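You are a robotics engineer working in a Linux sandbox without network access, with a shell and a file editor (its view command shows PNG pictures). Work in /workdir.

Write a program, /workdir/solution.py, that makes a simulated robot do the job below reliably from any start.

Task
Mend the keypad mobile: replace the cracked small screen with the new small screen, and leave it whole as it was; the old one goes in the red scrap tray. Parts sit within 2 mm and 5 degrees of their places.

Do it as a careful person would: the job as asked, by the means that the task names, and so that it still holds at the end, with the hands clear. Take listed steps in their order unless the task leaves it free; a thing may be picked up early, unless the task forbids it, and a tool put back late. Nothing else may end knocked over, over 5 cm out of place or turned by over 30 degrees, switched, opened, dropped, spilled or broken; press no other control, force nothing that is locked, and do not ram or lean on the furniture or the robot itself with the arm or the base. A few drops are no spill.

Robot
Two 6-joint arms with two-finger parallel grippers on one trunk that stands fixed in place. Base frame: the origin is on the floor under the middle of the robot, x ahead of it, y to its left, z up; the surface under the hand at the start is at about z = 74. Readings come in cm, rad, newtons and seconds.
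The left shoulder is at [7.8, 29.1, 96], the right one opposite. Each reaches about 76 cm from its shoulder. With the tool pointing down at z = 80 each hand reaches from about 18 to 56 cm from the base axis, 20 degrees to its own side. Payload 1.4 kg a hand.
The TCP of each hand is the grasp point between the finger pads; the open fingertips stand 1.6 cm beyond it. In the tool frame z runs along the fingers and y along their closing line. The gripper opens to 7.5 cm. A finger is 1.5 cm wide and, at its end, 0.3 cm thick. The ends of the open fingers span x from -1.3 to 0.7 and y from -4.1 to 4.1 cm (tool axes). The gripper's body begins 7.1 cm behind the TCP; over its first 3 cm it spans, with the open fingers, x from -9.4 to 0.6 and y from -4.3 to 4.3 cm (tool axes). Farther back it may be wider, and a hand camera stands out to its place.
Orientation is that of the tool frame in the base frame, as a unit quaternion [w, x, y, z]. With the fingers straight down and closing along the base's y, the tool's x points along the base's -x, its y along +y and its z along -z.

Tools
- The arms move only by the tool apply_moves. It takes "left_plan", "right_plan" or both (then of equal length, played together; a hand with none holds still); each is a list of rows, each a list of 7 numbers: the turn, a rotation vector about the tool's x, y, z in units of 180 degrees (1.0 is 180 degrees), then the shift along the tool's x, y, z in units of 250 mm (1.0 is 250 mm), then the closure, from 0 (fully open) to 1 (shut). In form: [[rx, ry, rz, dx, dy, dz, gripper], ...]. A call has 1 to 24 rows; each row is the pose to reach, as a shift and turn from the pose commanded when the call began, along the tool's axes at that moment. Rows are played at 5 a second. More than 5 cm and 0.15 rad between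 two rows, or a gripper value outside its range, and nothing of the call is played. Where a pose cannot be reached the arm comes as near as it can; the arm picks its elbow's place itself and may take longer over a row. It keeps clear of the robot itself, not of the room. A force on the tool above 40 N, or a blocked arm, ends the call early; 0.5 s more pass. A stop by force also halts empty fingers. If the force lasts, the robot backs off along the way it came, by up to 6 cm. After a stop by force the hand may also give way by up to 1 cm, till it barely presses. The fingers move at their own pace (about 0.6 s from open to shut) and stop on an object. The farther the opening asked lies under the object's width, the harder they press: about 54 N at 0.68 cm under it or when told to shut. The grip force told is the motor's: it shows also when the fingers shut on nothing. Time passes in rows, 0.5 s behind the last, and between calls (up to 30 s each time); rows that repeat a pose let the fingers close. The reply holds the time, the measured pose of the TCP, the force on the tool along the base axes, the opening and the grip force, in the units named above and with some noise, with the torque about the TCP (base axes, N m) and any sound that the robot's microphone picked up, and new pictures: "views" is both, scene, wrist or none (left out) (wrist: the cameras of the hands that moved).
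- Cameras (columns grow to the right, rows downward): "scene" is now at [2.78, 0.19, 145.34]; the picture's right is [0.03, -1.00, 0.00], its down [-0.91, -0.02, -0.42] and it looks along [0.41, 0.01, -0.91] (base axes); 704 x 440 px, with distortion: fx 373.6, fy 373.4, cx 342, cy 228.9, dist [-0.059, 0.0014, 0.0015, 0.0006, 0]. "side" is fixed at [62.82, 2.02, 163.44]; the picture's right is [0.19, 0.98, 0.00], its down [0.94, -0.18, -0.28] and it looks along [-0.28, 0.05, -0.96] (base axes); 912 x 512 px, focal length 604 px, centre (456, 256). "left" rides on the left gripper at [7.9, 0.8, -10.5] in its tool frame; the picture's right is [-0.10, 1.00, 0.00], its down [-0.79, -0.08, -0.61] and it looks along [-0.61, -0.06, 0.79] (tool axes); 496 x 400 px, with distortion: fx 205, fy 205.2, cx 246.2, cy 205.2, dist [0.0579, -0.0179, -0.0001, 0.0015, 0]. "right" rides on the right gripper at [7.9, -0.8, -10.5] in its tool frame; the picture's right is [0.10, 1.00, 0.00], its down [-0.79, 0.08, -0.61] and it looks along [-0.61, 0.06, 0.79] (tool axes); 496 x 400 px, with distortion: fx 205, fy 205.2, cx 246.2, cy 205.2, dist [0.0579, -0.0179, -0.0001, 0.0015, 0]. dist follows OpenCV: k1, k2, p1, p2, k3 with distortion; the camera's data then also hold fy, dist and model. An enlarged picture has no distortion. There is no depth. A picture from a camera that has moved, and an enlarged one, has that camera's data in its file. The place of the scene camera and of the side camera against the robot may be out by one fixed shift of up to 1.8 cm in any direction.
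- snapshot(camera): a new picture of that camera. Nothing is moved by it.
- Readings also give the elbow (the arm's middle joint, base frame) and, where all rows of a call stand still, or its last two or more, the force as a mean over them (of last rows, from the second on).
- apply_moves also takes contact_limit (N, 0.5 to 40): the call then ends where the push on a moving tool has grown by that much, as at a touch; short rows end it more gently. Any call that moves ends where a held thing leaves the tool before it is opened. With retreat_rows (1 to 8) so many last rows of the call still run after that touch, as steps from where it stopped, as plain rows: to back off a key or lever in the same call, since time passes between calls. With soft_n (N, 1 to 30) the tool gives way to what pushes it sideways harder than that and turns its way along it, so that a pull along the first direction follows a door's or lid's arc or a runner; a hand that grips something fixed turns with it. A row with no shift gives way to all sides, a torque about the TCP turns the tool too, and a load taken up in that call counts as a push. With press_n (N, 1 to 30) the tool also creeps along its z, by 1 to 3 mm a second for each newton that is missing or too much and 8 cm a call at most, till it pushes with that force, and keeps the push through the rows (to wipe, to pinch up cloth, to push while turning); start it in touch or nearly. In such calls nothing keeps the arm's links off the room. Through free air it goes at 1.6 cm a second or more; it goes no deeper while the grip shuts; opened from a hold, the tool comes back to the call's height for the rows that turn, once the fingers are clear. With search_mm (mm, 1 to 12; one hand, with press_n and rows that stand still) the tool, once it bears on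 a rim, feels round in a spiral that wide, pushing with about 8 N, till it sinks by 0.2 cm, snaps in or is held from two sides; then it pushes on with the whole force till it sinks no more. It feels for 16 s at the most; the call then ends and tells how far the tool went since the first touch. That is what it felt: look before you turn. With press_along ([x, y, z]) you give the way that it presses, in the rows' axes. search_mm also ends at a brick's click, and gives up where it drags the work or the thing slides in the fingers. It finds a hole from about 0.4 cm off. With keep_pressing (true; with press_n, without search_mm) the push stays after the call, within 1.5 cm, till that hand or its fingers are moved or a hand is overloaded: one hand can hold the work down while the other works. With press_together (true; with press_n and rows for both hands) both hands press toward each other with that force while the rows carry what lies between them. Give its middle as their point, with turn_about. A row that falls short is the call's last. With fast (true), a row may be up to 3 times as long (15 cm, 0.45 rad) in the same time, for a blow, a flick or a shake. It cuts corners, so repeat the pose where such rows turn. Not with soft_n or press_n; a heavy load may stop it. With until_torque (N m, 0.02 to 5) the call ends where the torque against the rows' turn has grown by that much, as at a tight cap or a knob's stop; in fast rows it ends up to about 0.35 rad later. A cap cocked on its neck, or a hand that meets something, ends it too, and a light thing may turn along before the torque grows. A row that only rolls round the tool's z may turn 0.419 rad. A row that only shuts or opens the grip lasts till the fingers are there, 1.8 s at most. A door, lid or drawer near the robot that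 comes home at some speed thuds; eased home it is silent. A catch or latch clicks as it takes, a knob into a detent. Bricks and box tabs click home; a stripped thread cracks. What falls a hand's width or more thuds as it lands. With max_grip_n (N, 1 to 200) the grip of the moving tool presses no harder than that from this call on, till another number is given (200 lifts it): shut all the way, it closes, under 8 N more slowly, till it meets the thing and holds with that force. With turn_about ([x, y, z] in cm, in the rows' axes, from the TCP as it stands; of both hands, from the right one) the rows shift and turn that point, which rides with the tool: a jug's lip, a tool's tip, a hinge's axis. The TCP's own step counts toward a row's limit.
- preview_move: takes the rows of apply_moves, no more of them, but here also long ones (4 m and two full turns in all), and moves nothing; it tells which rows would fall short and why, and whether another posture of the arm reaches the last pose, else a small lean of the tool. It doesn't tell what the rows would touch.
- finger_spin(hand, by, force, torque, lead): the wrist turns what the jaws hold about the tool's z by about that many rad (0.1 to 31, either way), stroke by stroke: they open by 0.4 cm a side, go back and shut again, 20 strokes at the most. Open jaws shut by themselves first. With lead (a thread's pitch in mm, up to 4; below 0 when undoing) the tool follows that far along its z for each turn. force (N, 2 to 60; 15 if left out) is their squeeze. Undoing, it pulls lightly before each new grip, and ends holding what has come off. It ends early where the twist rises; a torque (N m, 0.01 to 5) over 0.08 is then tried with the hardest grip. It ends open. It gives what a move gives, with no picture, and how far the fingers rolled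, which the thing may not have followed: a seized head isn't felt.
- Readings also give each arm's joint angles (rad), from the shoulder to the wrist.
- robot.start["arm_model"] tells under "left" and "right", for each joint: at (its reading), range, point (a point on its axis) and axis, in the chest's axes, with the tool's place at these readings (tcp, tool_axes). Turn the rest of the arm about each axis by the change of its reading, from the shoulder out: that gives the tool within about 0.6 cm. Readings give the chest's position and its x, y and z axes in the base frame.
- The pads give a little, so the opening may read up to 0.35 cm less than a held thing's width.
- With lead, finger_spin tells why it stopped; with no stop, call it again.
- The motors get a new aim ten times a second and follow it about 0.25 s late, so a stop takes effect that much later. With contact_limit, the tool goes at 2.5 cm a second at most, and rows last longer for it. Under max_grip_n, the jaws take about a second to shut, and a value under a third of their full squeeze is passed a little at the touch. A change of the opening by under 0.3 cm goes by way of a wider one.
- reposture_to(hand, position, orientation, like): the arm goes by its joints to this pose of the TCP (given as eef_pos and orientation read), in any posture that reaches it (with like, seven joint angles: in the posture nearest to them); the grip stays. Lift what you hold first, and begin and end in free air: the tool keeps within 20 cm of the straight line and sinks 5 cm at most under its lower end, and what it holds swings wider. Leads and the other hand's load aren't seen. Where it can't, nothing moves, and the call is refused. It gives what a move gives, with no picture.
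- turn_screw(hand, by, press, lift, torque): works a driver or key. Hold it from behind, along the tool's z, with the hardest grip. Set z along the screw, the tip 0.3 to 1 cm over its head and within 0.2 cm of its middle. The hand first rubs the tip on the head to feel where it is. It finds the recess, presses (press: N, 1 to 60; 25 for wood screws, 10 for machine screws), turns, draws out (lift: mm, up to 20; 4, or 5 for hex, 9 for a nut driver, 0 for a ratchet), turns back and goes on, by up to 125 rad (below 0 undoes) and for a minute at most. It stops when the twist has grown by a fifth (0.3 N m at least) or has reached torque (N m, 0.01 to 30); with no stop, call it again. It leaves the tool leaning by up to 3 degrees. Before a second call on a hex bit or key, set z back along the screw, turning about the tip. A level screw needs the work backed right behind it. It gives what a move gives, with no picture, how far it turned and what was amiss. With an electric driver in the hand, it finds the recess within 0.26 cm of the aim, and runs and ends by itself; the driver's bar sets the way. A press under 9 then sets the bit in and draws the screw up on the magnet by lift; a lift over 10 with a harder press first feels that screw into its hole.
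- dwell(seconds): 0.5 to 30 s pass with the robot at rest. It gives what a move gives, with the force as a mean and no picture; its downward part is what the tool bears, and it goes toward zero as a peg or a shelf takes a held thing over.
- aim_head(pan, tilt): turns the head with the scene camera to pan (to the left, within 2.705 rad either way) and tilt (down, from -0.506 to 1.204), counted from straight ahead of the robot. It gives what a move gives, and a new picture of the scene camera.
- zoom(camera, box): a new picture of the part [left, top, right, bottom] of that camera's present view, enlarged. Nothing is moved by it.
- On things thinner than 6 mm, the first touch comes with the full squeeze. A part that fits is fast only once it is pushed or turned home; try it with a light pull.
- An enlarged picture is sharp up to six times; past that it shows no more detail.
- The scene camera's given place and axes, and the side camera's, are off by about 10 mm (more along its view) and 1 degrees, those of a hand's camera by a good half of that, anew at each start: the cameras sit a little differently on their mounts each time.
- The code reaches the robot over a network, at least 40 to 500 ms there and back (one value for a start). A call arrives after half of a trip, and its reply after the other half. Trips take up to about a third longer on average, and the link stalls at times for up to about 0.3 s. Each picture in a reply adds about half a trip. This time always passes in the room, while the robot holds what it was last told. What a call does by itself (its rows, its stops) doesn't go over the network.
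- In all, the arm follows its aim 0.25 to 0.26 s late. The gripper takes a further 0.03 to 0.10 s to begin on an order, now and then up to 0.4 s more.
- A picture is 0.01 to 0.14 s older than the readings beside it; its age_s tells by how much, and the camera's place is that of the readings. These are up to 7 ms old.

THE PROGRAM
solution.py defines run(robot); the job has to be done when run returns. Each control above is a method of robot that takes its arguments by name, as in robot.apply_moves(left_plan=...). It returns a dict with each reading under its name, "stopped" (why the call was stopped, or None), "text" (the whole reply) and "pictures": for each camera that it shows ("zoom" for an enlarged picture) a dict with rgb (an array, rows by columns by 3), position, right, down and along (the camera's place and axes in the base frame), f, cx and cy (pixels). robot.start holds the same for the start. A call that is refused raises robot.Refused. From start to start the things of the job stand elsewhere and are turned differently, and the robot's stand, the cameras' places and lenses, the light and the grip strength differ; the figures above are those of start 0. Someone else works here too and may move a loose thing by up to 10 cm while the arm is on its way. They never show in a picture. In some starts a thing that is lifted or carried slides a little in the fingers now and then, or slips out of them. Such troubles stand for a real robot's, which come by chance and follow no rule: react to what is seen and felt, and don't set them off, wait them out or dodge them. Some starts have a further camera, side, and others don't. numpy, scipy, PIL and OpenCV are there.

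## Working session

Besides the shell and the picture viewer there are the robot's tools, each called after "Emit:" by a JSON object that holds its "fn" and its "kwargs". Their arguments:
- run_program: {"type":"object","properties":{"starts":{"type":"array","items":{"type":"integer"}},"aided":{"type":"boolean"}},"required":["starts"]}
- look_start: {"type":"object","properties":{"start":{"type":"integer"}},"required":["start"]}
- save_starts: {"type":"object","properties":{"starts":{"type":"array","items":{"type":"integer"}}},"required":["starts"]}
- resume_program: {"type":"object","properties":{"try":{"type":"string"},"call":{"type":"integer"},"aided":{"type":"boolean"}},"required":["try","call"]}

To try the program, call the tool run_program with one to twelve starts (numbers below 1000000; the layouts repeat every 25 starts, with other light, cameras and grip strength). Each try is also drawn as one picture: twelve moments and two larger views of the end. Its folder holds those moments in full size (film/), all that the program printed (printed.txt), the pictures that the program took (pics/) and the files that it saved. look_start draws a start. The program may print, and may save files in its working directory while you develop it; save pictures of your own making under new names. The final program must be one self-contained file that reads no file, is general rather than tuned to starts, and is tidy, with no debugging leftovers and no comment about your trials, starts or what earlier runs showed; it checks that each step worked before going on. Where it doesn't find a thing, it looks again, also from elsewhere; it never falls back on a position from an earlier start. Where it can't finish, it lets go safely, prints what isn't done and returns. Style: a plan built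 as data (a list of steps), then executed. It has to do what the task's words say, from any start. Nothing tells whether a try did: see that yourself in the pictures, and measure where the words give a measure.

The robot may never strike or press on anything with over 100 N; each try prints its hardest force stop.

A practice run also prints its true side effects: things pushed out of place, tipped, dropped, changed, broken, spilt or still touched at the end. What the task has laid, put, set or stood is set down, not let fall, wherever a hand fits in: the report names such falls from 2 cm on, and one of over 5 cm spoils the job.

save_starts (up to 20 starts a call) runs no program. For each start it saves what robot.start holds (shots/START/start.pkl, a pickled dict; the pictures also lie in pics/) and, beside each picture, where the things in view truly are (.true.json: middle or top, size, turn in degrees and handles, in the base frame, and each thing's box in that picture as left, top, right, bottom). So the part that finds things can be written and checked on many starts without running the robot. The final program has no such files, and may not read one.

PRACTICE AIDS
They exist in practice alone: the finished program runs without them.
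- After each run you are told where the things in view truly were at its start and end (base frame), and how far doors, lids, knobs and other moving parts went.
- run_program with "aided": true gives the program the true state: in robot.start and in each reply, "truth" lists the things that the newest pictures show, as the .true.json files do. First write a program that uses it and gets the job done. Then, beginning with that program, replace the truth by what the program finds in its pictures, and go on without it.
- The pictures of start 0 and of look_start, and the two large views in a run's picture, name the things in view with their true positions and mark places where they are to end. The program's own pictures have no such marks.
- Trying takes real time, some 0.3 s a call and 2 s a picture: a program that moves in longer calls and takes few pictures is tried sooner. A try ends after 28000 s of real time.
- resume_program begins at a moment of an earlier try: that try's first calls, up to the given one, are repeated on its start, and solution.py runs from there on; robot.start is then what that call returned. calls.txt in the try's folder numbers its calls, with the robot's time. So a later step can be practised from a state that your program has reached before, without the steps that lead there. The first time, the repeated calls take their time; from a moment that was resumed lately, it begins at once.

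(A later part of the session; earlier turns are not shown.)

```bash
cd /workdir; cat src/c_things.py src/d_arm.py
```

```text
# ---------------------------------------------------------------- the things of the job

BENCH = 74


def clamp_edges(side):
    """One of the two orange clamps that hold the mobile, without the side that touches it."""
    bar = rectangle(6.94, 1.6, (1.05, 1.416), ORANGE, (0, side * 3.197), .15, .3)
    screws = [rectangle(.462, .462, (1.416, 1.48), -ORANGE, (x, side * 3.308), .231, .12)
              for x in (-2.405, 2.405)]
    return np.concatenate([bar[bar['normal'][:, 1] * side > -.1], *screws])


PLATE = rectangle(13.97, 10.38, (0, 1.05), GREY, corner=.5, spacing=.7)
KEYS = [rectangle(.676, 1.026, 2.581, LIGHT, (-2.615 + .803 * row, 1.123 * column), .14, .25)
        for row, column in product(range(-2, 3), (-1, 0, 1)) if row < 2 or column == 0]
HOLDER = Shape(np.concatenate([PLATE, clamp_edges(1), clamp_edges(-1), *KEYS]), (11.3, 4.9, 2.5))


@dataclass(eq=False)
class Part:
    name: str
    shape: Shape
    size: tuple             # length, width, height
    seat: np.ndarray        # its place in the holder's frame
    tip: float              # how far above its underside the fingertips take it
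    squeeze: float          # N
    clicks: bool
    bars: tuple = ()        # (length, width, x, y) of its pieces, if it has a large hole

    def mask(self, view, place):
        """Leave what the part hides at a place out of a view."""
        for length, width, x, y in self.bars or [(*self.size[:2], 0, 0)]:
            view.block(carried(place @ shift(x, y), box(length, width, 0, self.size[2])))


SCREEN = Shape(np.concatenate([
    rectangle(4.421, 3.402, .436, LIGHT),
    rectangle(3.71, 3.141, .45, -LIGHT, (.214, 0)),
    rectangle(.345, 1.992, .45, ORANGE, (-1.971, 0), .06, .1)]))
FRAME = Shape(np.concatenate([
    rectangle(4.738, 3.751, (.372, .4), ANY, corner=.12),
    rectangle(4.159, 3.137, (.372, .4), ANY, corner=.12, hole=True)]))
SHELL = Shape(np.concatenate([
    rectangle(11.2, 4.803, (np.nan, .883), BLUE, corner=.865, spacing=.3),
    rectangle(4.181, 3.582, (.84, .9), BLUE, (-2.614, 0), .3, .3, hole=True),
    rectangle(3.945, 3.133, .9, BLUE, (2.694, 0), .2, .3, hole=True)]))
TRAY = Shape(rectangle(11.95, 9.45, (.5, 2.15), RED, corner=1.2, spacing=.4))

COVER = Part('front cover', SHELL, (11.2, 4.8, .9), shift(0, 0, 1.6), .2, 30, True,
             ((6.1, 4.8, 2.55, 0), (.9, 4.8, -5.15, 0), (11.2, .5, 0, 2.15), (11.2, .5, 0, -2.15)))
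CLIP = Part('screen clip', FRAME, (4.75, 3.75, .4), shift(2.6, 0, 1.95), .15, 18, True)
OLD_SCREEN = Part('cracked screen', SCREEN, (4.4, 3.4, .44), shift(2.6, 0, 1.8), .27, 12, False)
NEW_SCREEN = Part('new screen', SCREEN, (4.4, 3.4, .44), shift(2.6, 0, 1.8), .23, 12, False)


# ---------------------------------------------------------------- the arms

OPEN = 7.5
FINGERTIP = 1.6
JOINTS = [0, 1, 3, 4, 5, 6]                                 # the model's third joint is fixed
STICTION = np.array([2, -4.5, 7, -3, 2, 2.5]) / 1000        # how far the joints trail, rad
DOWN = turn(y=180)
WRIST = shift(-4.5, 0, -16.5)
HAND = [*product((-9.4, .6), (-4.3, 4.3), (-7.1,)), *product((7, 10.5), (-3, 3), (-9,))]
OUTERMOST = [(7.9, 0, -10.4), (-8, 0, -7.1)]                # the hand's camera and its back
SHOULDERS = 17.2                                            # the least x for these
MOUNTS = {'left': shift(7.92, .78, -10.44) @ turn(*np.degrees([-.496, -.547, 1.602])),
          'right': shift(7.92, -.78, -10.44) @ turn(*np.degrees([-.533, -.484, 1.415]))}

# Lines of a finger's outline as its camera sees it: from, to, outward, number of points.
# Tool frame, with y counted from the pad.
FINGER_LINES = [
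    ((.5, .01, 1.597), (-.553, .01, 1.602), (0, -1, 0), 5),
    ((-.553, .01, 1.602), (-1.819, .011, .192), (0, -1, 0), 6),
    ((-1.819, .011, .192), (-2.635, .062, -.743), (0, -1, 0), 8),
    ((-2.635, .062, -.743), (-4.728, .203, -3.083), (0, -1, 0), 8),
    ((.585, .12, 1.53), (.585, .22, 1.53), (0, 0, 1), 4),
    ((.543, .37, 1.118), (.552, .758, -1.076), (0, 1, 0), 14),
    ((.583, .794, -1.255), (.562, 2.559, -5.406), (0, 1, 0), 16)]
# Cuts through a finger: z, the least x, the thickness.
FINGER_CUTS = [(1.65, -.6, .33), (-1.2, -3.1, .8), (-6, -7.4, 2.9)]


def finger_edges():
    """Points, tangents and outward directions of the outline of both open fingers."""
    rows = [np.array([start + (end - start) * (i + .5) / count + (0, OPEN / 2, 0),
                      end - start, outward]) * (1, side, 1)
            for side in (1, -1) for *line, count in FINGER_LINES
            for start, end, outward in [np.array(line)] for i in range(count)]
    return np.array(rows).transpose(1, 0, 2)


def camera_mount(view, nominal):
    """The camera's pose on the hand, from the open fingers in its picture; None if unsure."""
    points, tangents, outward = finger_edges()
    view.pose = nominal
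    normals = view.edge_normals(points, tangents, outward)[1] * view.focal / 110
    shade = cv2.GaussianBlur(np.log(view.rgb.max(2) + 10), (0, 0), view.focal / 250)
    shifts = np.array(list(product(np.arange(-1.8, 1.81, .15), repeat=3)))
    trials = view.pixels(points - shifts[:, None])
    steps = view.sample(shade, trials + normals) - view.sample(shade, trials - normals)
    change = np.r_[shifts[np.minimum(steps, .6).mean(1).argmax()], 0, 0, 0]

    def misses(change):
        view.pose = shift(*change[:3]) @ nominal @ turn(*change[3:])
        return np.r_[((found - view.pixels(points)) * normals).sum(1)[contrast > 10],
                     .7 * change[3:]]

    view.pose = shift(*change[:3]) @ nominal
    for reach in (8, 4, 2, 2):
        pixels, normals, _ = view.edge_normals(points, tangents, outward)
        found, contrast = view.nearest_edges(pixels, normals, np.tile(-LIGHT, (len(points), 1)),
                                             np.full(len(points), reach))
        change = least_squares(misses, change, loss='cauchy', f_scale=reach / 5).x
    share = (np.abs(misses(change)) < .6).sum() / len(points)
    log('mount', change, round(share, 2))
    return view.pose if share > .7 else None


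class Chain:
    """The kinematics of one arm."""

    def __init__(self, start, side):
        model = start['arm_model'][side]
        chest = pose(start['chest position'], np.array(start['chest axes']).T)
        self.home, self.range = np.array(model['at'])[JOINTS], np.array(model['range'])[JOINTS]
        self.points = carried(chest, model['point'])[JOINTS]
        axes = np.array(model['axis'])[JOINTS] @ chest[:3, :3].T
        self.axes = axes / norm(axes, axis=1, keepdims=True)
        rotation = Rotation.from_matrix(np.array(model['tool_axes']).T).as_matrix()
        self.tool = chest @ pose(model['tcp'], rotation)

    def forward(self, joints):
        """The tool's pose, and the joints' points and axes."""
        frame, points, axes = np.eye(4), [], []
        turns = Rotation.from_rotvec(self.axes * (joints - self.home)[:, None]).as_matrix()
        for rotation, point, axis in zip(turns, self.points, self.axes):
            points.append(carried(frame, point))
            axes.append(frame[:3, :3] @ axis)
            frame = frame @ pose(point - rotation @ point, rotation)
        return frame @ self.tool, np.array(points), np.array(axes)

    def solve(self, target):
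        """Joint angles for a pose of the tool, or None where there are none."""
        joints = self.home.copy()
        for _ in range(25):
            tool, points, axes = self.forward(joints)
            error = np.r_[target[:3, 3] - tool[:3, 3], 20 * np.radians(angles(target @ inv(tool)))]
            if norm(error) < .02:
                joints[5] = (joints[5] + np.pi) % (2 * np.pi) - np.pi
                return joints
            moves = np.c_[np.cross(axes, tool[:3, 3] - points), 20 * axes]
            step = np.linalg.solve(moves @ moves.T + np.eye(6), moves @ error)
            joints += step * min(1, .7 / np.abs(step).max())
            joints[:5] = joints[:5].clip(*self.range[:5].T)
        return None


class Arm:
    """One arm. Its targets are true poses: what its camera has shown of the error in the
    readings is allowed for, as a shift of the wrist and a turn about it."""

    def __init__(self, robot, side):
        self.robot, self.side = robot, side
        self.chain = Chain(robot.start, side)
        self.lens = View(robot.start['pictures'][side])
        self.reply = robot.start
        self.command = self.reading
        self.gap = OPEN
        self.mount, self.calibrated = MOUNTS[side], False
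        self.offset, self.twist = np.zeros(3), np.eye(3)
        self.heard = ''
        self.parked = False
        self.refused = []

    def read(self, name):
        return self.reply[f'{self.side}_{name}']

    @property
    def reading(self):
        rotation = Rotation.from_quat(self.read('orientation'), scalar_first=True)
        return pose(self.read('eef_pos'), rotation.as_matrix())

    @property
    def tool(self):
        return self.truly(self.reading)

    @property
    def aim(self):
        return self.truly(self.command)

    def truly(self, reading):
        wrist = reading @ WRIST
        return pose(wrist[:3, 3] + self.offset, self.twist @ wrist[:3, :3]) @ inv(WRIST)

    def order(self, target):
        wrist = target @ WRIST
        return pose(wrist[:3, 3] - self.offset, self.twist.T @ wrist[:3, :3]) @ inv(WRIST)

    def correct(self, error):
        """Take in that all the camera sees is truly at error @ where it seemed."""
        truly, read = error @ self.tool @ WRIST, self.reading @ WRIST
        self.offset, self.twist = (truly - read)[:3, 3], truly[:3, :3] @ read[:3, :3].T

    def strain(self, target):
        """How awkward a pose is for the arm: infinite if it is out of reach or unsafe."""
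        order = self.order(target)
        ahead = carried(order, OUTERMOST)[:, 0].min() - SHOULDERS
        if (ahead < 0 or carried(target, HAND)[:, 2].min() < BENCH + 3.5
                or any(apart(order, other) < 4.5 and norm(angles(inv(order) @ other)) < 5
                       for other in self.refused)
                or norm((order @ WRIST)[:2, 3] - self.chain.points[0, :2]) > 62):
            return np.inf
        joints = self.chain.solve(order)
        if joints is None:
            return np.inf
        spare = np.abs(self.chain.range - joints[:, None]).min(1)
        if abs(joints[5]) > self.chain.range[5, 1] or spare.min() < .06 or spare[2] < .3:
            return np.inf
        return (30 * max(.7 - spare[2], 0) + 30 * max(.2 - spare.min(), 0)
                + 6 * max(1 - ahead, 0))

    def jump(self, target):
        """Go by the joints, through free air."""
        order = self.order(target)
        quaternion = Rotation.from_matrix(order[:3, :3]).as_quat(scalar_first=True)
        try:
            reply = self.robot.reposture_to(hand=self.side, position=order[:3, 3].tolist(),
                                            orientation=quaternion.tolist())
        except self.robot.Refused as refusal:
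            self.refused.append(order)
            raise Trouble(refusal)
        self.take_in(reply, order)

    def play(self, targets, **options):
        """Pass through poses, five a second."""
        for first in range(0, len(targets), 24):
            orders = [self.order(target) for target in targets[first:first + 24]]
            steps = [inv(self.command) @ order for order in orders]
            rows = [[*(angles(step) / 180).tolist(), *(step[:3, 3] / 25).tolist(),
                     1 - self.gap / OPEN] for step in steps]
            self.take_in(self.robot.apply_moves(**{f'{self.side}_plan': rows}, **options),
                         orders[-1])

    def take_in(self, reply, order):
        self.reply, self.command, self.parked = reply, order, False
        self.heard += str(reply.get('heard', ''))
        if reply.get('heard'): log('heard', reply['heard'])  #DEV
        if reply['stopped']:
            self.command = self.reading
            raise Trouble(reply['stopped'])

    def line(self, start, target, pace):
        change = inv(start) @ target
        count = int(max(norm(change[:3, 3]) / pace, norm(angles(change)) / 6)) + 1
        return [between(start, target, (i + 1) / count) for i in range(count)]

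    def move(self, *targets, pace=3):
        """Go in straight lines, at pace cm a row."""
        self.play([frame for start, target in zip((self.aim, *targets), targets)
                   for frame in self.line(start, target, pace)])

    def tremble(self, path, strengths):
        """Follow a path while every joint rocks to and fro against its friction."""
        joints = np.array(self.read('joint angles'))[JOINTS]
        back = inv(self.chain.forward(joints)[0])
        self.play([frame @ back @ self.chain.forward(
            joints + STICTION * strength * (-1) ** (i // 2))[0]
            for i, (frame, strength) in enumerate(zip(path, strengths))])

    def settle(self, target, within):
        """Come to rest within (x, y, z) of a pose, shaking off friction with a fading tremble."""
        if norm((target - self.aim)[:3, 3]) > 1.5 or norm(angles(inv(self.aim) @ target)) > 3:
            self.move(target, pace=1.5)
        trail = np.zeros(3)
        for count in range(8):
            strengths = np.r_[np.linspace(2.2 + .1 * count, .4, 23), 0] * (-1) ** count
            self.tremble([target @ shift(*-trail)] * 24, strengths)
            miss = (inv(target) @ self.tool)[:3, 3]
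            log('   settle', (self.tool - target)[:3, 3])
            if (np.abs(miss) < within).all():
                break
            trail = (trail + .3 * miss).clip(-.15, .15)

    def ease(self, target, circle=0):
        """Go slowly to a pose close by, trembling slightly, and in circles if asked."""
        start, path = self.aim, []
        for i, size in enumerate(np.r_[1:4, np.full(14, 4), np.linspace(4, 0, 7)] / 4):
            aside = circle * size * np.array([np.cos(i * np.pi / 4.5), np.sin(i * np.pi / 4.5)])
            path.append(shift(*aside) @ between(start, target, min((i + 1) / 10, 1)))
        self.tremble(path, np.r_[np.full(10, 1.4), np.linspace(1.4, .4, 13), 0])
        log('   ease', (self.tool - target)[:3, 3], self.read('force'))

    def set_gap(self, gap, rows=3, **options):
        self.gap = gap
        self.play([self.aim] * rows, **options)

    def rise(self):
        """Draw the hand up to where it may go by the joints."""
        if self.aim[2, 3] < BENCH + 10:
            self.move(self.above(self.aim), pace=2)

    def above(self, target):
        """A pose high over a target, drawn in toward the shoulder if it has to be."""
        high = at_height(target, max(BENCH + 10.2, target[2, 3]))
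        inward = np.r_[self.chain.points[0, :2] - high[:2, 3], 0]
        return min((pose(inward * by / norm(inward)) @ high for by in (0, 2, 4, -2)),
                   key=lambda frame: min(self.strain(frame), 99))

    def park(self):
        """Leave the bench to the head's camera and the other arm."""
        if not self.parked:
            self.rise()
            self.jump(shift(28, 38 if self.side == 'left' else -38, BENCH + 26) @ DOWN)
            self.parked = True

    def calibrate(self):
        """Find where the camera sits on the hand, from the open fingers; True if that worked."""
        self.set_gap(OPEN, 4)
        self.lens.pose = MOUNTS[self.side]
        view = enlarge(self.robot, self.side, self.lens, finger_edges()[0], 12)
        mount = camera_mount(view, MOUNTS[self.side])
        if mount is not None:
            self.mount = mount
        return mount is not None

    def view(self, points):
        """A picture from the hand, enlarged round some points, with the fingers left out."""
        self.lens.pose = self.tool @ self.mount
        view = enlarge(self.robot, self.side, self.lens, points, 5)
        view.pose = self.lens.pose
        pad = self.read('opening') / 2
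        for side, cuts in product((1, -1), zip(FINGER_CUTS, FINGER_CUTS[1:])):
            view.block(carried(self.tool, [(x, side * (pad + y), z) for z, least, thick in cuts
                                           for x, y in product((least, .62), (0, thick))]))
        return view


def enlarge(robot, camera, whole, points, margin):
    """An enlarged part of a camera's whole view that takes in some points."""
    pixels, size = whole.pixels(points), whole.size
    low, high = (pixels.min(0) - margin).clip(0, size), (pixels.max(0) + margin).clip(0, size)
    half = size * max(((high - low) / size).max(), 1 / 6) / 2
    middle = ((low + high) / 2).clip(half, size - half)
    corners = [int(value) for value in np.r_[middle - half, middle + half]]
    return View(robot.zoom(camera=camera, box=corners)['pictures']['zoom'])
```

```bash
cd /workdir; cat src/e_job.py
```

```text
# ---------------------------------------------------------------- the job

CARRY = BENCH + 4.2     # the height of a carried part's underside
FOUND = .72             # the share of a thing's edges that has to show
AHEAD = shift(41, 0, BENCH)     # the middle of what the hands reach
GRIPPING = .15, .1, .06         # how nearly the tool has to stand at its pose to grip


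@dataclass
class Grip:
    """A way to take a part by its long sides: which arm, from which end, at what slant."""
    arm: Arm
    flip: float
    pitch: float

    def on(self, part):
        """The tool's pose in the part's frame."""
        corner = .55 * abs(np.sin(np.radians(self.pitch)))
        return (shift(z=part.tip + corner) @ turn(z=self.flip) @ turn(y=-self.pitch)
                @ shift(z=FINGERTIP) @ DOWN)


def bare_bench(view, holder, parts):
    """A function that tells how far a point of the bench is from anything that isn't bench."""
    half, cell = 160, .25
    middle = pose((*holder[:2, 3], BENCH))
    image, shown = view.from_above(middle, half, cell)
    hue = cv2.GaussianBlur(image / (image.sum(2, keepdims=True) + 1), (0, 0), .8)
    steps = np.arange(-half, half + 1) * cell
    distance = np.hypot(steps[None], steps[:, None])
    ring = hue[shown & (distance > 9) & (distance < 18)][::10]
    usual = ring[(norm(ring[:, None] - ring, axis=2) < .012).sum(1).argmax()]
    bare = shown & (norm(hue - usual, axis=2) < .026)
    bare = cv2.medianBlur(bare.astype(np.uint8), 3)
    for corners in parts:
        cells = (corners[:, :2] - middle[:2, 3]) / cell + half
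        cv2.fillConvexPoly(bare, cv2.convexHull(cells.astype(np.int32)), 0)
    room = cv2.distanceTransform(np.pad(bare, 1), cv2.DIST_L2, 5)[1:-1, 1:-1] * cell
    dump('bare', image=image, room=room)

    def clearance(point):
        x, y = np.round((point[:2] - middle[:2, 3]) / cell + half).astype(int).clip(0, 2 * half)
        return room[y, x]
    return clearance


def cracked(view, place):
    """Whether thin bright lines run over the glass of the screen at this place."""
    image, shown = view.from_above(place @ shift(.2, 0, .45), 33, .04)
    grey = image.mean(2)
    lines = cv2.morphologyEx(grey, cv2.MORPH_TOPHAT, np.ones((7, 7))) > 8 + .15 * grey
    log('   cracks', (lines & shown).mean() * 100)
    return (lines & shown).mean() > .02


class Job:
    def __init__(self, robot):
        self.robot = robot
        self.arms = [Arm(robot, 'left'), Arm(robot, 'right')]
        self.pans = cycle((0, .25, -.25))
        self.head = self.clearance = None
        self.holder = self.tray = AHEAD
        self.untouched = {COVER, CLIP, OLD_SCREEN}  # parts still as they were built in
        self.places = {part: self.holder @ part.seat for part in self.untouched}
        self.arm = self.part = self.held = None     # the arm at work, its part, the part's pose

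    # ------------------------------------------------------------ looking

    def head_view(self, points):
        view = enlarge(self.robot, 'scene', self.head, points, 5)
        view.pose = self.head.pose
        return view

    def clear_view(self):
        for arm in self.arms:
            arm.park()

    def engage(self, arm):
        """Let one arm work and the other stand aside."""
        for other in self.arms:
            if other is not arm:
                other.park()
        self.arm = arm

    def lookout(self, place, arms):
        """Bring a hand's camera high over a place; True if one of the arms gets there."""
        for pitch, angle, arm in product((0, 14, -14, 28), (0, 45, -45), arms):
            target = at_height(place, BENCH + 11) @ turn(z=angle) @ turn(y=-pitch) @ DOWN
            if arm.strain(target) < np.inf:
                self.engage(arm)
                arm.rise()
                arm.jump(target)
                return True
        return False

    def outlooks(self, near, span, hands):
        """A camera and a patch of the bench, one after another: the head's first, then a hand's."""
        self.clear_view()
        steps = 2 * span * np.arange(-2, 3)
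        patches = [pose((*near[:2, 3], BENCH)) @ shift(x, y) for x, y in product(steps, steps)]
        for patch in sorted(patches, key=lambda patch: apart(patch, near)):
            if (np.abs(patch - AHEAD)[:2, 3] < np.array([26, 32]) + span).all():
                yield self.head_view, patch
        for x, y in product((-12, 0), (0, 14, -14)):
            if self.lookout(self.holder @ shift(x, y), hands):
                yield self.arm.view, self.holder @ shift(x - 3, y)

    def search(self, name, shape, near, span, hide=(), accept=None):
        """Look for a thing all over the bench, beginning near a place."""
        first = shape is HOLDER
        for look, guess in self.outlooks(near, span, [] if first else self.arms):
            rises = (.5,) if look == self.head_view else (0, 1)
            for reach in (span + 1, 1):
                view = look(carried(guess, box(*[2 * (reach + shape.radius)] * 2, 0, 2)))
                for corners in hide:
                    view.block(corners)
                share, seen = seek(view, shape, at_height(guess, BENCH) if reach > 1 else guess,
                                   reach, 180, rises if reach > 1 else (0,), 3 if first else .6, 2)
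                log('search', name, look == self.head_view, share, vec(seen))
                guess = levelled(seen)
                if share < FOUND / 2:
                    break
            if share > FOUND and (accept is None or accept(view, seen)):
                return seen
        raise Trouble(f'the {name} was not found')

    def search_part(self, part):
        hide = [HOLDER.surroundings(self.holder, -2.7)] if COVER in self.untouched else []
        accept = None
        if part.shape is SCREEN:
            def accept(view, place):
                return cracked(view, place) == (part is OLD_SCREEN)
        if part is not OLD_SCREEN and OLD_SCREEN not in self.untouched:
            hide.append(SCREEN.surroundings(self.places[OLD_SCREEN], .5))
        near = self.places.get(part, self.holder)
        self.places[part] = levelled(self.search(part.name, part.shape, near, 11, hide, accept))

    def look_round(self):
        """Find the mobile in its holder, and the tray. The holder stands level on the bench,
        which shows how the head's camera is off."""
        self.clear_view()
        self.head = View(self.robot.aim_head(pan=next(self.pans), tilt=1.05)['pictures']['scene'])
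        seen = self.search('mobile', HOLDER, self.holder, 26)
        ray = self.head.pose[:3, 3] - seen[:3, 3]
        holder = levelled(pose(ray * (BENCH - seen[2, 3]) / ray[2]) @ seen)
        self.head.pose = holder @ inv(seen) @ self.head.pose
        for part, place in self.places.items():
            if self.in_seat(part, place, .45):
                self.places[part] = holder @ inv(self.holder) @ place
        self.holder = holder
        self.tray = at_height(levelled(self.search('scrap tray', TRAY, holder, 22)), BENCH)

    def align(self, view, span=.6):
        """Learn from the holder in a hand's picture where that hand truly is."""
        rough = span > 2
        share, seen = seek(view, HOLDER, self.holder, span, 8 if rough else 2,
                           (-1.2, 0, 1.2) if rough else (0,), 1.5, 6)
        if span > 1:
            share, seen = seek(view, HOLDER, seen, .5, 1.5, height=1)
        log('  align', share, vec(inv(self.holder) @ seen))
        if share < .5:
            raise Trouble("the holder does not show in the hand's picture")
        self.arm.correct(self.holder @ inv(seen))
        view.pose = self.arm.tool @ self.arm.mount

    def holder_view(self, margin=0):
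        return self.arm.view(carried(self.holder, box(12.5 + margin, 8.6 + margin, 1, 3)))

    def calibrate(self, arm=None):
        """Over the holder, measure where a hand's camera sits and how its readings err."""
        arm = arm or min(self.arms, key=lambda arm: apart(pose(arm.chain.points[0]), self.holder))
        if not any(self.lookout(self.holder @ shift(x), [arm]) and arm.calibrate()
                   for x in (1, -2, -5)):
            raise Trouble("the fingers do not show clearly in the hand's picture")
        self.align(self.holder_view(12), 6)
        log('  bias', arm.offset, angles(pose(rotation=arm.twist)))
        arm.calibrated = True
        for other in self.arms:
            if not other.calibrated:
                other.offset = arm.offset

    def in_seat(self, part, place, within):
        error = inv(self.holder @ part.seat) @ place
        angle = abs(heading(error))
        return (norm(error[:2, 3]) < within and abs(error[2, 3]) < 1.5 * within
                and min(angle, 180 - angle if part is CLIP else 180) < 20 * within)

    def in_tray(self, place):
        return (np.abs((inv(self.tray) @ place)[:2, 3]) < (4.5, 3.3)).all() \
            and place[2, 3] < self.tray[2, 3] + 1.8

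    # ------------------------------------------------------------ planning

    def seat_for(self, part, arm):
        yield 0, self.holder @ part.seat
        if part is CLIP:
            yield 5, self.holder @ part.seat @ turn(z=180)

    def tray_for(self, part, arm):
        """Places in the tray: on the arm's side of it, leaning if the arm is short."""
        outward = self.tray[:2, 3] - arm.chain.points[0, :2]
        outward = np.r_[outward / norm(outward), 0]
        nearer = (-3 * outward @ self.tray[:3, :3]).clip((-1.8, -.7, 0), (1.8, .7, 0))
        middle = carried(self.tray, nearer + (0, 0, .4))
        start = heading(self.places[part])
        for lean, angle in product((0, 8, 15, 22, 28), (0, 20, -20, 40, -40, 70, -70)):
            yield (lean / 2 + abs(angle) / 20,
                   pose(middle + (0, 0, .045 * lean)) @ turn(*np.cross(outward, (0, 0, lean)))
                   @ turn(z=start + angle))

    def bench_for(self, part, arm):
        """Bare places on the bench, the nearest and least turned first."""
        length, width, _ = part.size
        start, spots = levelled(self.places[part]), []
        for x, y, angle in product(range(22, 62), range(-30, 31), (0, 25, -25, 50, -50, 90, -90)):
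            middle = np.array([x, y])
            if self.clearance(middle) > width / 2 + 2.4:
                along = np.radians(heading(start) + angle)
                along = np.array([np.cos(along), np.sin(along)]) * (length - width) / 2
                if min(self.clearance(middle + side * along) for side in (1, -1)) > width / 2 + 1.8:
                    beyond = max(norm(middle) - norm(self.holder[:2, 3]), 0)
                    spots.append((norm(middle - start[:2, 3]) / 3 + abs(angle) / 20 + beyond,
                                  x, y, angle))
        for cost, x, y, angle in sorted(spots)[:1500:5]:
            yield cost, shift(x, y, BENCH) @ turn(z=heading(start) + angle)

    def effort(self, arm, hold, start, end):
        """How awkward it is to carry a part to a place and down; hold is the tool on the part."""
        start, high = (at_height(place, CARRY + 1) @ hold for place in (start, end))
        total = 0
        for target in (end @ hold, high, between(start, high, .33), between(start, high, .67)):
            total = max(total, arm.strain(target))
            if total == np.inf:
                break
        return total

    def best_place(self, arm, hold, start, places, limit=np.inf):
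        """The easiest of some (cost, place), if it costs less than a limit."""
        best = limit, None
        for cost, place in sorted(places, key=lambda option: option[0]):
            if cost >= best[0]:
                break
            cost += self.effort(arm, hold, start, place)
            if cost < best[0]:
                best = cost, place
        return best

    def route(self, part, start, goal):
        """The easiest grip that takes a part from start to one of a goal's places; or None."""
        best = np.inf, None
        for arm in self.arms:
            places = list(goal(part, arm))
            for pitch, flip in product((0, 7, -7, 14, -14, 21, -21, 28), (0, 180)):
                grip = Grip(arm, flip, pitch)
                cost = abs(pitch) / 1.5 + flip / 90 + 3 * (not arm.calibrated)
                if cost < best[0]:
                    cost += self.effort(arm, grip.on(part), start, start)
                if cost < best[0]:
                    more, place = self.best_place(arm, grip.on(part), start, places, best[0] - cost)
                    if place is not None:
                        best = cost + more, grip
        return best[1]

    def relay(self, goal):
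        """As a goal: places on the bench from which another grip takes a part to this goal."""
        def places(part, arm):
            return [(cost, spot) for cost, spot in list(self.bench_for(part, arm))[::10]
                    if self.route(part, spot, goal)]
        return places

    # ------------------------------------------------------------ handling

    def see(self, part, span, swing, rises=(-.15, 0, .15)):
        """Look at a part with the working hand; True if it is about where it was."""
        guess = self.places[part]
        view = self.arm.view(part.shape.surroundings(guess, span + (swing > 30) * 2))
        share, seen = seek(view, part.shape, guess, span, swing, rises)
        if span > 1:
            share, seen = seek(view, part.shape, seen, .4, 4, (-.3, 0, .3))
        log('  see', part.name, share, vec(inv(guess) @ seen))
        found = share > FOUND
        if found and part.shape is SCREEN and span > 4:
            found = cracked(view, seen) == (part is OLD_SCREEN)
        if found:
            self.places[part] = seen
        return found

    def approach(self, part, grip):
        """Bring the hand high over a part and see it; True if it lies as the grip expects."""
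        arm, expected = grip.arm, self.places[part]
        arm.rise()
        arm.jump(arm.above(expected @ grip.on(part)))
        arm.set_gap(part.size[1] + 1.3)
        if part in self.untouched:
            self.align(self.holder_view(3), 1.8)
            return True
        self.places[part] = levelled(expected)
        if not (self.see(part, 3, 12, (-.8, 0, .8)) or self.see(part, 12, 180, (-.8, .8))):
            self.search_part(part)
            return False
        return (apart(self.places[part], expected) < 2.5
                and abs(heading(inv(expected) @ self.places[part])) < 8)

    def take(self, part, grip):
        """Lower the open fingers round a part, grip it and lift it."""
        arm, hold, width = grip.arm, grip.on(part), part.size[1]
        seated = self.in_seat(part, self.places[part], .45)
        if seated:
            flipped = abs(heading(inv(self.holder) @ self.places[part])) > 90
            self.places[part] = self.holder @ part.seat @ turn(z=180 * flipped)
        arm.move(raised(self.places[part], 2.6) @ hold, pace=2)
        for height in (part.size[2] + .5, 0):
            if seated:
                self.align(self.holder_view(), 1)
            elif not self.see(part, 1, 5):
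                raise Trouble(f'the {part.name} is no longer under the hand')
            arm.settle(raised(self.places[part], height) @ hold, .25 if height else GRIPPING)
        for _ in range(3):
            arm.set_gap(0, 6, max_grip_n=part.squeeze)
            spare = arm.read('opening') - width
            log('  shut', spare, vec(inv(self.places[part] @ hold) @ arm.tool))
            if -.35 < spare < .12:
                break
            arm.set_gap(width + 1.3)
            if not seated:
                raise Trouble(f'the fingers missed the {part.name}')
            hold = raised(hold, .08 * np.sign(spare))
            arm.settle(self.places[part] @ hold, GRIPPING)
        else:
            raise Trouble(f'the fingers get no hold of the {part.name}')
        self.part, self.held = part, inv(arm.tool) @ self.places[part]
        self.untouched.discard(part)
        arm.move(raised(arm.aim, 2.2), pace=.3)
        self.check_hold()

    def holding(self):
        return self.part is not None and abs(self.arm.read('opening') - self.part.size[1]) < .45

    def check_hold(self, view=None):
        """See how the part lies in the fingers."""
        part, arm = self.part, self.arm
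        if not self.holding():
            raise Trouble(f'the {part.name} has left the fingers')
        guess = arm.tool @ self.held
        view = view or arm.view(part.shape.surroundings(guess, 1))
        share, seen = seek(view, part.shape, guess, .2, 1, (0,), .04, 1)
        if share < .8:
            tries = [seek(view, part.shape, guess @ turn(y=slant), 1.2, 5, (-.3, 0, .3), .5, 6)
                     for slant in (0, -8, 8)]
            share, seen = max([(share + .15, seen), *tries], key=lambda result: result[0])
        log('  held', part.name, share, vec(inv(guess) @ seen))
        if share < .6:
            raise Trouble(f'the {part.name} does not lie right in the fingers')
        self.held = inv(arm.tool) @ seen
        part.mask(view, seen)

    def carry(self, goal):
        """Carry the held part low over the bench to the best of a goal's places."""
        arm, hold = self.arm, inv(self.held)
        here = arm.aim @ self.held
        _, place = self.best_place(arm, hold, here, goal(self.part, arm))
        if place is None:
            raise Trouble(f'there is no place in reach for the {self.part.name}')
        log('  carry', vec(place))
        arm.move(at_height(here, CARRY + .2) @ hold, at_height(place, CARRY) @ hold, pace=1.2)
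        return place

    def let_go(self):
        """Open the fingers where the part rests, and draw the hand up."""
        arm, part = self.arm, self.part
        self.places[part] = arm.tool @ self.held
        arm.set_gap(part.size[1] + .9, 4)
        self.part = None
        arm.move(raised(arm.aim, 1.5), pace=.4)
        arm.move(raised(arm.aim, 2.5), pace=1.5)

    def set_down(self, place):
        """Lower the held part till it bears on something, and let go."""
        arm, target = self.arm, place @ inv(self.held)
        arm.move(raised(target, 1.8), pace=.6)
        heights = [arm.tool[2, 3]]
        for height in np.arange(1.5, -3, -.3):
            arm.move(raised(target, height))
            heights.append(arm.tool[2, 3])
            if len(heights) > 2 and heights[-3] - heights[-1] < .2:
                log('  touch', height, np.array(heights) - target[2, 3], arm.read('force'))
                arm.move(raised(target, height + .4))
                self.let_go()
                return
        raise Trouble(f'the {self.part.name} finds nothing to rest on')

    def put_on_bench(self, goal):
        part = self.part
        place = self.carry(goal)
        self.check_hold()
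        self.set_down(place)
        self.places[part] = levelled(self.places[part])
        if not self.see(part, 1.5, 8, (-.4, 0, .4)):
            raise Trouble(f'the {part.name} does not lie where it was put')

    def see_tray(self):
        """Look for the tray with the working hand; gives how far it was from its last place."""
        for span, swing in ((2.5, 8), (12, 90)):
            view = self.arm.view(TRAY.surroundings(self.tray, span))
            if self.part:
                self.part.mask(view, self.arm.tool @ self.held)
            share, seen = seek(view, TRAY, self.tray, span, swing, (-.6, .6), .6, 2)
            log('  tray', share, vec(inv(self.tray) @ seen))
            if share > .6:
                before, self.tray = self.tray, levelled(seen)
                return apart(before, self.tray)
        raise Trouble("the scrap tray does not show in the hand's picture")

    def put_in_tray(self, goal):
        part = self.part
        self.carry(goal)
        for _ in range(4):
            moved = self.see_tray()
            place = self.carry(goal)
            if moved < 1.5:
                break
        self.check_hold()
        self.set_down(place)
        self.see_tray()
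        self.places[part] = at_height(levelled(self.places[part]), self.tray[2, 3] + .4)
        if not self.see(part, 2, 15, (-.4, 0, .4)):
            self.search_part(part)
        if not self.in_tray(self.places[part]):
            raise Trouble(f'the {part.name} is not in the tray')

    def push_home(self, seat):
        """Ease the held part down into its seat, feeling round for it; True once it is there."""
        arm, part = self.arm, self.part
        arm.heard = ''
        pushes = ((.35, 0), (.7, .25), (1.4, .35)) if part.clicks else ((.1, 0), (.3, .25), (.3, .4))
        for depth, circle in pushes:
            arm.ease(raised(seat, -depth) @ inv(self.held), circle)
            error = (inv(seat) @ arm.tool @ self.held)[:3, 3]
            log('  pushed', depth, error)
            if part.clicks and any(sound in arm.heard for sound in ('snap', 'click')):
                return True
            if not part.clicks and error[2] < .06 and norm(error[:2]) < .18:
                return True
        return not part.clicks and error[2] < .25 and norm(error[:2]) < .25

    def put_in_seat(self, goal):
        arm, part = self.arm, self.part
        seat = self.carry(goal)
        for attempt in range(4):
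            view = arm.view(np.r_[carried(self.holder, box(12.5, 8.6, 1, 3)),
                                  part.shape.surroundings(arm.tool @ self.held, .6)])
            self.check_hold(view)
            self.align(view, 1.8)
            arm.settle(raised(seat, .9) @ inv(self.held), .3)
            view = self.holder_view()
            part.mask(view, arm.tool @ self.held)
            self.align(view)
            arm.settle(raised(seat, .6) @ inv(self.held), (.08, .08, .25))
            if self.push_home(seat):
                break
            arm.move(raised(seat, 2.2) @ inv(self.held), pace=.4)
        else:
            raise Trouble(f'the {part.name} does not go home')
        arm.move(raised(seat, -.1) @ inv(self.held))
        self.let_go()
        view = self.holder_view()
        self.align(view)
        share, seen = seek(view, part.shape, seat, .4, 4, (0,), .1, 2)
        log('  seated', share, vec(inv(seat) @ seen))
        if share < FOUND or not self.in_seat(part, seen, .15):
            raise Trouble(f'the {part.name} does not sit right')
        self.places[part] = seen

    def bring(self, part, where):
        """Take a part from wherever it is to the 'bench', the 'tray' or its 'seat'."""
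        goal, put = {'bench': (self.bench_for, self.put_on_bench),
                     'tray': (self.tray_for, self.put_in_tray),
                     'seat': (self.seat_for, self.put_in_seat)}[where]
        self.clear_view()
        self.clearance = bare_bench(
            self.head_view(carried(AHEAD, box(52, 72, 0, 0))), self.holder,
            [other.shape.surroundings(place, .3) for other, place in self.places.items()])
        for _ in range(8):
            way, action = goal, put
            grip = self.route(part, self.places[part], way)
            if grip is None:
                way, action = self.relay(goal), self.put_on_bench
                grip = self.route(part, self.places[part], way)
            if grip is None:
                raise Trouble(f'the {part.name} or its place is out of reach')
            log('grip', part.name, grip.arm.side, grip.flip, grip.pitch, way is goal)
            self.engage(grip.arm)
            if not grip.arm.calibrated:
                self.calibrate(grip.arm)
            elif self.approach(part, grip):
                self.take(part, grip)
                action(way)
                if way is goal:
                    return
        raise Trouble(f'the {part.name} does not stay put')

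    def recover(self):
        """After trouble: lay a held part on the bench, open the hand and draw it up."""
        arm, part = self.arm, self.part
        if arm is None:
            return
        if self.holding():
            arm.move(raised(arm.aim, max(CARRY - (arm.aim @ self.held)[2, 3], 0)), pace=.5)
            self.set_down(self.carry(self.bench_for))
        elif part is not None:
            self.places[part] = at_height(levelled(arm.tool @ self.held), BENCH + .8)
            self.part = None
        arm.rise()
        arm.set_gap(OPEN)
        arm.calibrated = False


TRIES = 6
PLAN = [
    ('find the mobile and the scrap tray', Job.look_round, ()),
    ('measure the nearer hand', Job.calibrate, ()),
    ('find the new screen', Job.search_part, (NEW_SCREEN,)),
    ('take off the front cover', Job.bring, (COVER, 'bench')),
    ('take off the screen clip', Job.bring, (CLIP, 'bench')),
    ('put the cracked screen in the scrap tray', Job.bring, (OLD_SCREEN, 'tray')),
    ('put in the new screen', Job.bring, (NEW_SCREEN, 'seat')),
    ('click on the screen clip', Job.bring, (CLIP, 'seat')),
    ('click on the front cover', Job.bring, (COVER, 'seat')),
]


def attempt(job, action, arguments=(), tries=3, remedies=()):
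    """Do one step, starting it over after trouble; True once it has worked."""
    for _ in range(tries):
        try:
            action(job, *arguments)
            return True
        except (Trouble, job.robot.Refused) as trouble:
            print('Trouble:', trouble)
            log('TROUBLE', trouble)
        for remedy in remedies:
            attempt(job, remedy)
    return False


def run(robot):
    job = Job(robot)
    for done, (name, action, arguments) in enumerate(PLAN):
        log('====', name)
        if not attempt(job, action, arguments, TRIES, (Job.recover, Job.look_round)):
            print('Not done:', '; '.join(step[0] for step in PLAN[done:]))
            break
    attempt(job, Job.clear_view)
```

```bash
cd /workdir; ls; cat make.py logdev.py few.py ed.py lg.sh st.py sr.py d.py; ls runs | tail -30; ls shots | head -40
```

```text
V.npy
arm0.py
ba1.py
ba2.py
cat.py
d.py
dev.py
ed.py
exp.py
few.py
fing0.py
fing1.py
fing2.py
kin.py
lg.sh
lib0.py
lib1.py
lib2.py
logdev.py
lst.py
m1.py
make.py
mont.py
pics
reach.py
runs
shots
solution.py
sr.py
src
st.py
start0
t.py
v
vis.py
import glob,re,sys
s=''.join(open(f).read() for f in sorted(glob.glob('/workdir/src/[a-e]_*.py')))
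mode=sys.argv[1] if len(sys.argv)>1 else 'dev'
if mode=='final':
    s=''.join(l for l in s.splitlines(True) if '#DEV' not in l and not re.match(r'\s*(log|dump)\(',l))
    s=re.sub(r'\bseek\(','locate(',s)
else:
    s+=open('/workdir/logdev.py').read()
    for extra in sys.argv[2:]: s+=open(extra).read()
open('/workdir/solution.py','w').write(s); compile(s,'s','exec')
import pickle as _pk, time as _tm
np.set_printoptions(precision=2,suppress=True,linewidth=200)
_LOG=[]; _N=[0]
def vec(T): return np.r_[T[:3,3],angles(T)]
def log(*a):
    if not _LOG: _LOG.append(open('log.txt','w'))
    print(' '.join(' '.join(str(round(float(x),2) if isinstance(x,(float,np.floating)) else x).split()) for x in a),file=_LOG[0],flush=True)
def dump(name,**k):
    _N[0]+=1; _pk.dump(k,open(f'{_N[0]:03d}_{name}.pkl','wb'))
def seek(view,shape,guess,*a,**k):
    t=_tm.process_time(); r=locate(view,shape,guess,*a,**k)
    name=[n for n,v in globals().items() if v is shape][0]
    dump(name,jpg=cv2.imencode('.png',view.rgb.astype('u1'))[1],f=view.focal,c=view.centre,pose=view.pose,blocked=cv2.imencode('.png',view.blocked)[1],guess=guess,a=a,k=k,r=r,t=_tm.process_time()-t); _LOG and _LOG[0].write(f'#{_N[0]} '); return r
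TRIES = 3
def edit(name,*pairs):
    p='/workdir/src/'+name; s=open(p).read()
    for a,b in zip(pairs[::2],pairs[1::2]):
        if isinstance(a,tuple):
            i=s.index(a[0]); j=s.index(a[1],i+1); s=s[:i]+b+s[j:]
        else:
            assert s.count(a)==1,(s.count(a),a); s=s.replace(a,b)
    open(p,'w').write(s)
#!/bin/bash
# lg.sh run "from-pattern" [lines]
awk -v p="$2" '$0~p{f=1} f' /workdir/runs/$1/log.txt | grep -v "search mobile\|search scrap" | sed 's/\[ /[/g; s/ \]/]/g' | cut -c1-140 | head -${3:-200}
import glob,re,sys,numpy as np
np.set_printoptions(precision=2,suppress=True,linewidth=200)
for f in sorted(sum((glob.glob(f'runs/{a}*/log.txt') for a in sys.argv[1:]),[])):
    e=np.array([[float(x) for x in m.split()] for m in re.findall(r'settle \[([^\]]*)\]',open(f).read())])
    if len(e): print(f[5:-8],len(e),'mean',e.mean(0),'sd',e.std(0),'ok',(abs(e).max(1)<.065).mean().round(2),'z:',' '.join(str(int(round(z*100))) for z in e[:40,2]))
exec(open('/workdir/d.py').read())
n,k=int(sys.argv[1]),float(sys.argv[2])
sheet([showrec(pk(a.split(':')[0],int(i)),k) for a in sys.argv[3:] for i in a.split(':')[1].split(',')],n)
# development helpers
import json,glob,pickle,sys,time
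for _f in sorted(glob.glob('/workdir/src/[a-e]_*.py')): exec(compile(open(_f).read(),_f,'exec'))
np.set_printoptions(precision=3,suppress=True,linewidth=170)
def load(f):
    f=f.replace('.png','').replace('.json','')
    p=json.load(open(f+'.json')); p['rgb']=cv2.imread(f+'.png')[...,::-1].copy(); return p
def vec(T): return np.r_[T[:3,3],angles(T)]
def draw(v,k=1.5):
    im=cv2.resize(v.rgb[...,::-1].astype('u1'),None,fx=k,fy=k,interpolation=cv2.INTER_CUBIC); f=v.last
    for u,vis,us,ag in zip(f['pixels'],f['visible'],f['usable'],f['agree']):
        if vis and abs(u).max()<3000: cv2.circle(im,tuple(int(x) for x in((u+.5)*k-.5)*16),20,(0,255,0) if ag else (0,0,255) if us else (255,255,0),-1,cv2.LINE_AA,4)
    return im
def sheet(ims,n,out='v/a.png'):
    H=max(i.shape[0] for i in ims);W=max(i.shape[1] for i in ims)
    ims=[np.pad(i,((0,H-i.shape[0]),(0,W-i.shape[1]),(0,0))) for i in ims]
    while len(ims)%n: ims.append(ims[0]*0)
    cv2.imwrite(out,np.vstack([np.hstack(ims[i:i+n]) for i in range(0,len(ims),n)]))
def log(*a): print(*a)
def rec(f):
    d=pickle.load(open(f,'rb')); v=View.__new__(View); v.rgb=cv2.imdecode(d['jpg'],1).astype('f4'); v.focal=d['f']; v.centre=d['c']; v.pose=d['pose']; v.blocked=cv2.imdecode(d['blocked'],0)
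    return v,globals()[f.split('/')[-1][4:-4]],d
def pk(run,n): return glob.glob(f'/workdir/runs/{run}*/{n:03d}_*.pkl')[0]
def showrec(f,k=1.,redo=False):
    v,sh,d=rec(f); r=locate(v,sh,d['guess'],*d['a'],**d['k']) if redo else d['r']
    q,T=fit(v,sh,r[1],(.05,),.01,.01); im=draw(v,k); cv2.putText(im,f.split('/')[-2][4:]+' '+f.split('/')[-1][:-4]+f' {r[0]:.2f}',(3,14),0,.5,(0,255,255),1); return im
006_start14
006_start21
006_start7
006_start8
007_start0
008_start0
009_start0
010_start0
011_start0
012_start0
013_start0
013_start7
014_start0
014_start7
015_start0
015_start101
015_start114
015_start7
016_start114
017_start114
017_start200
017_start202
017_start203
017_start208
017_start215
017_start219
017_start221
018_start114
018_start202
018_start221
0
1
10
11
12
13
14
15
16
17
18
19
2
20
21
22
23
24
3
4
5
6
7
8
9
```

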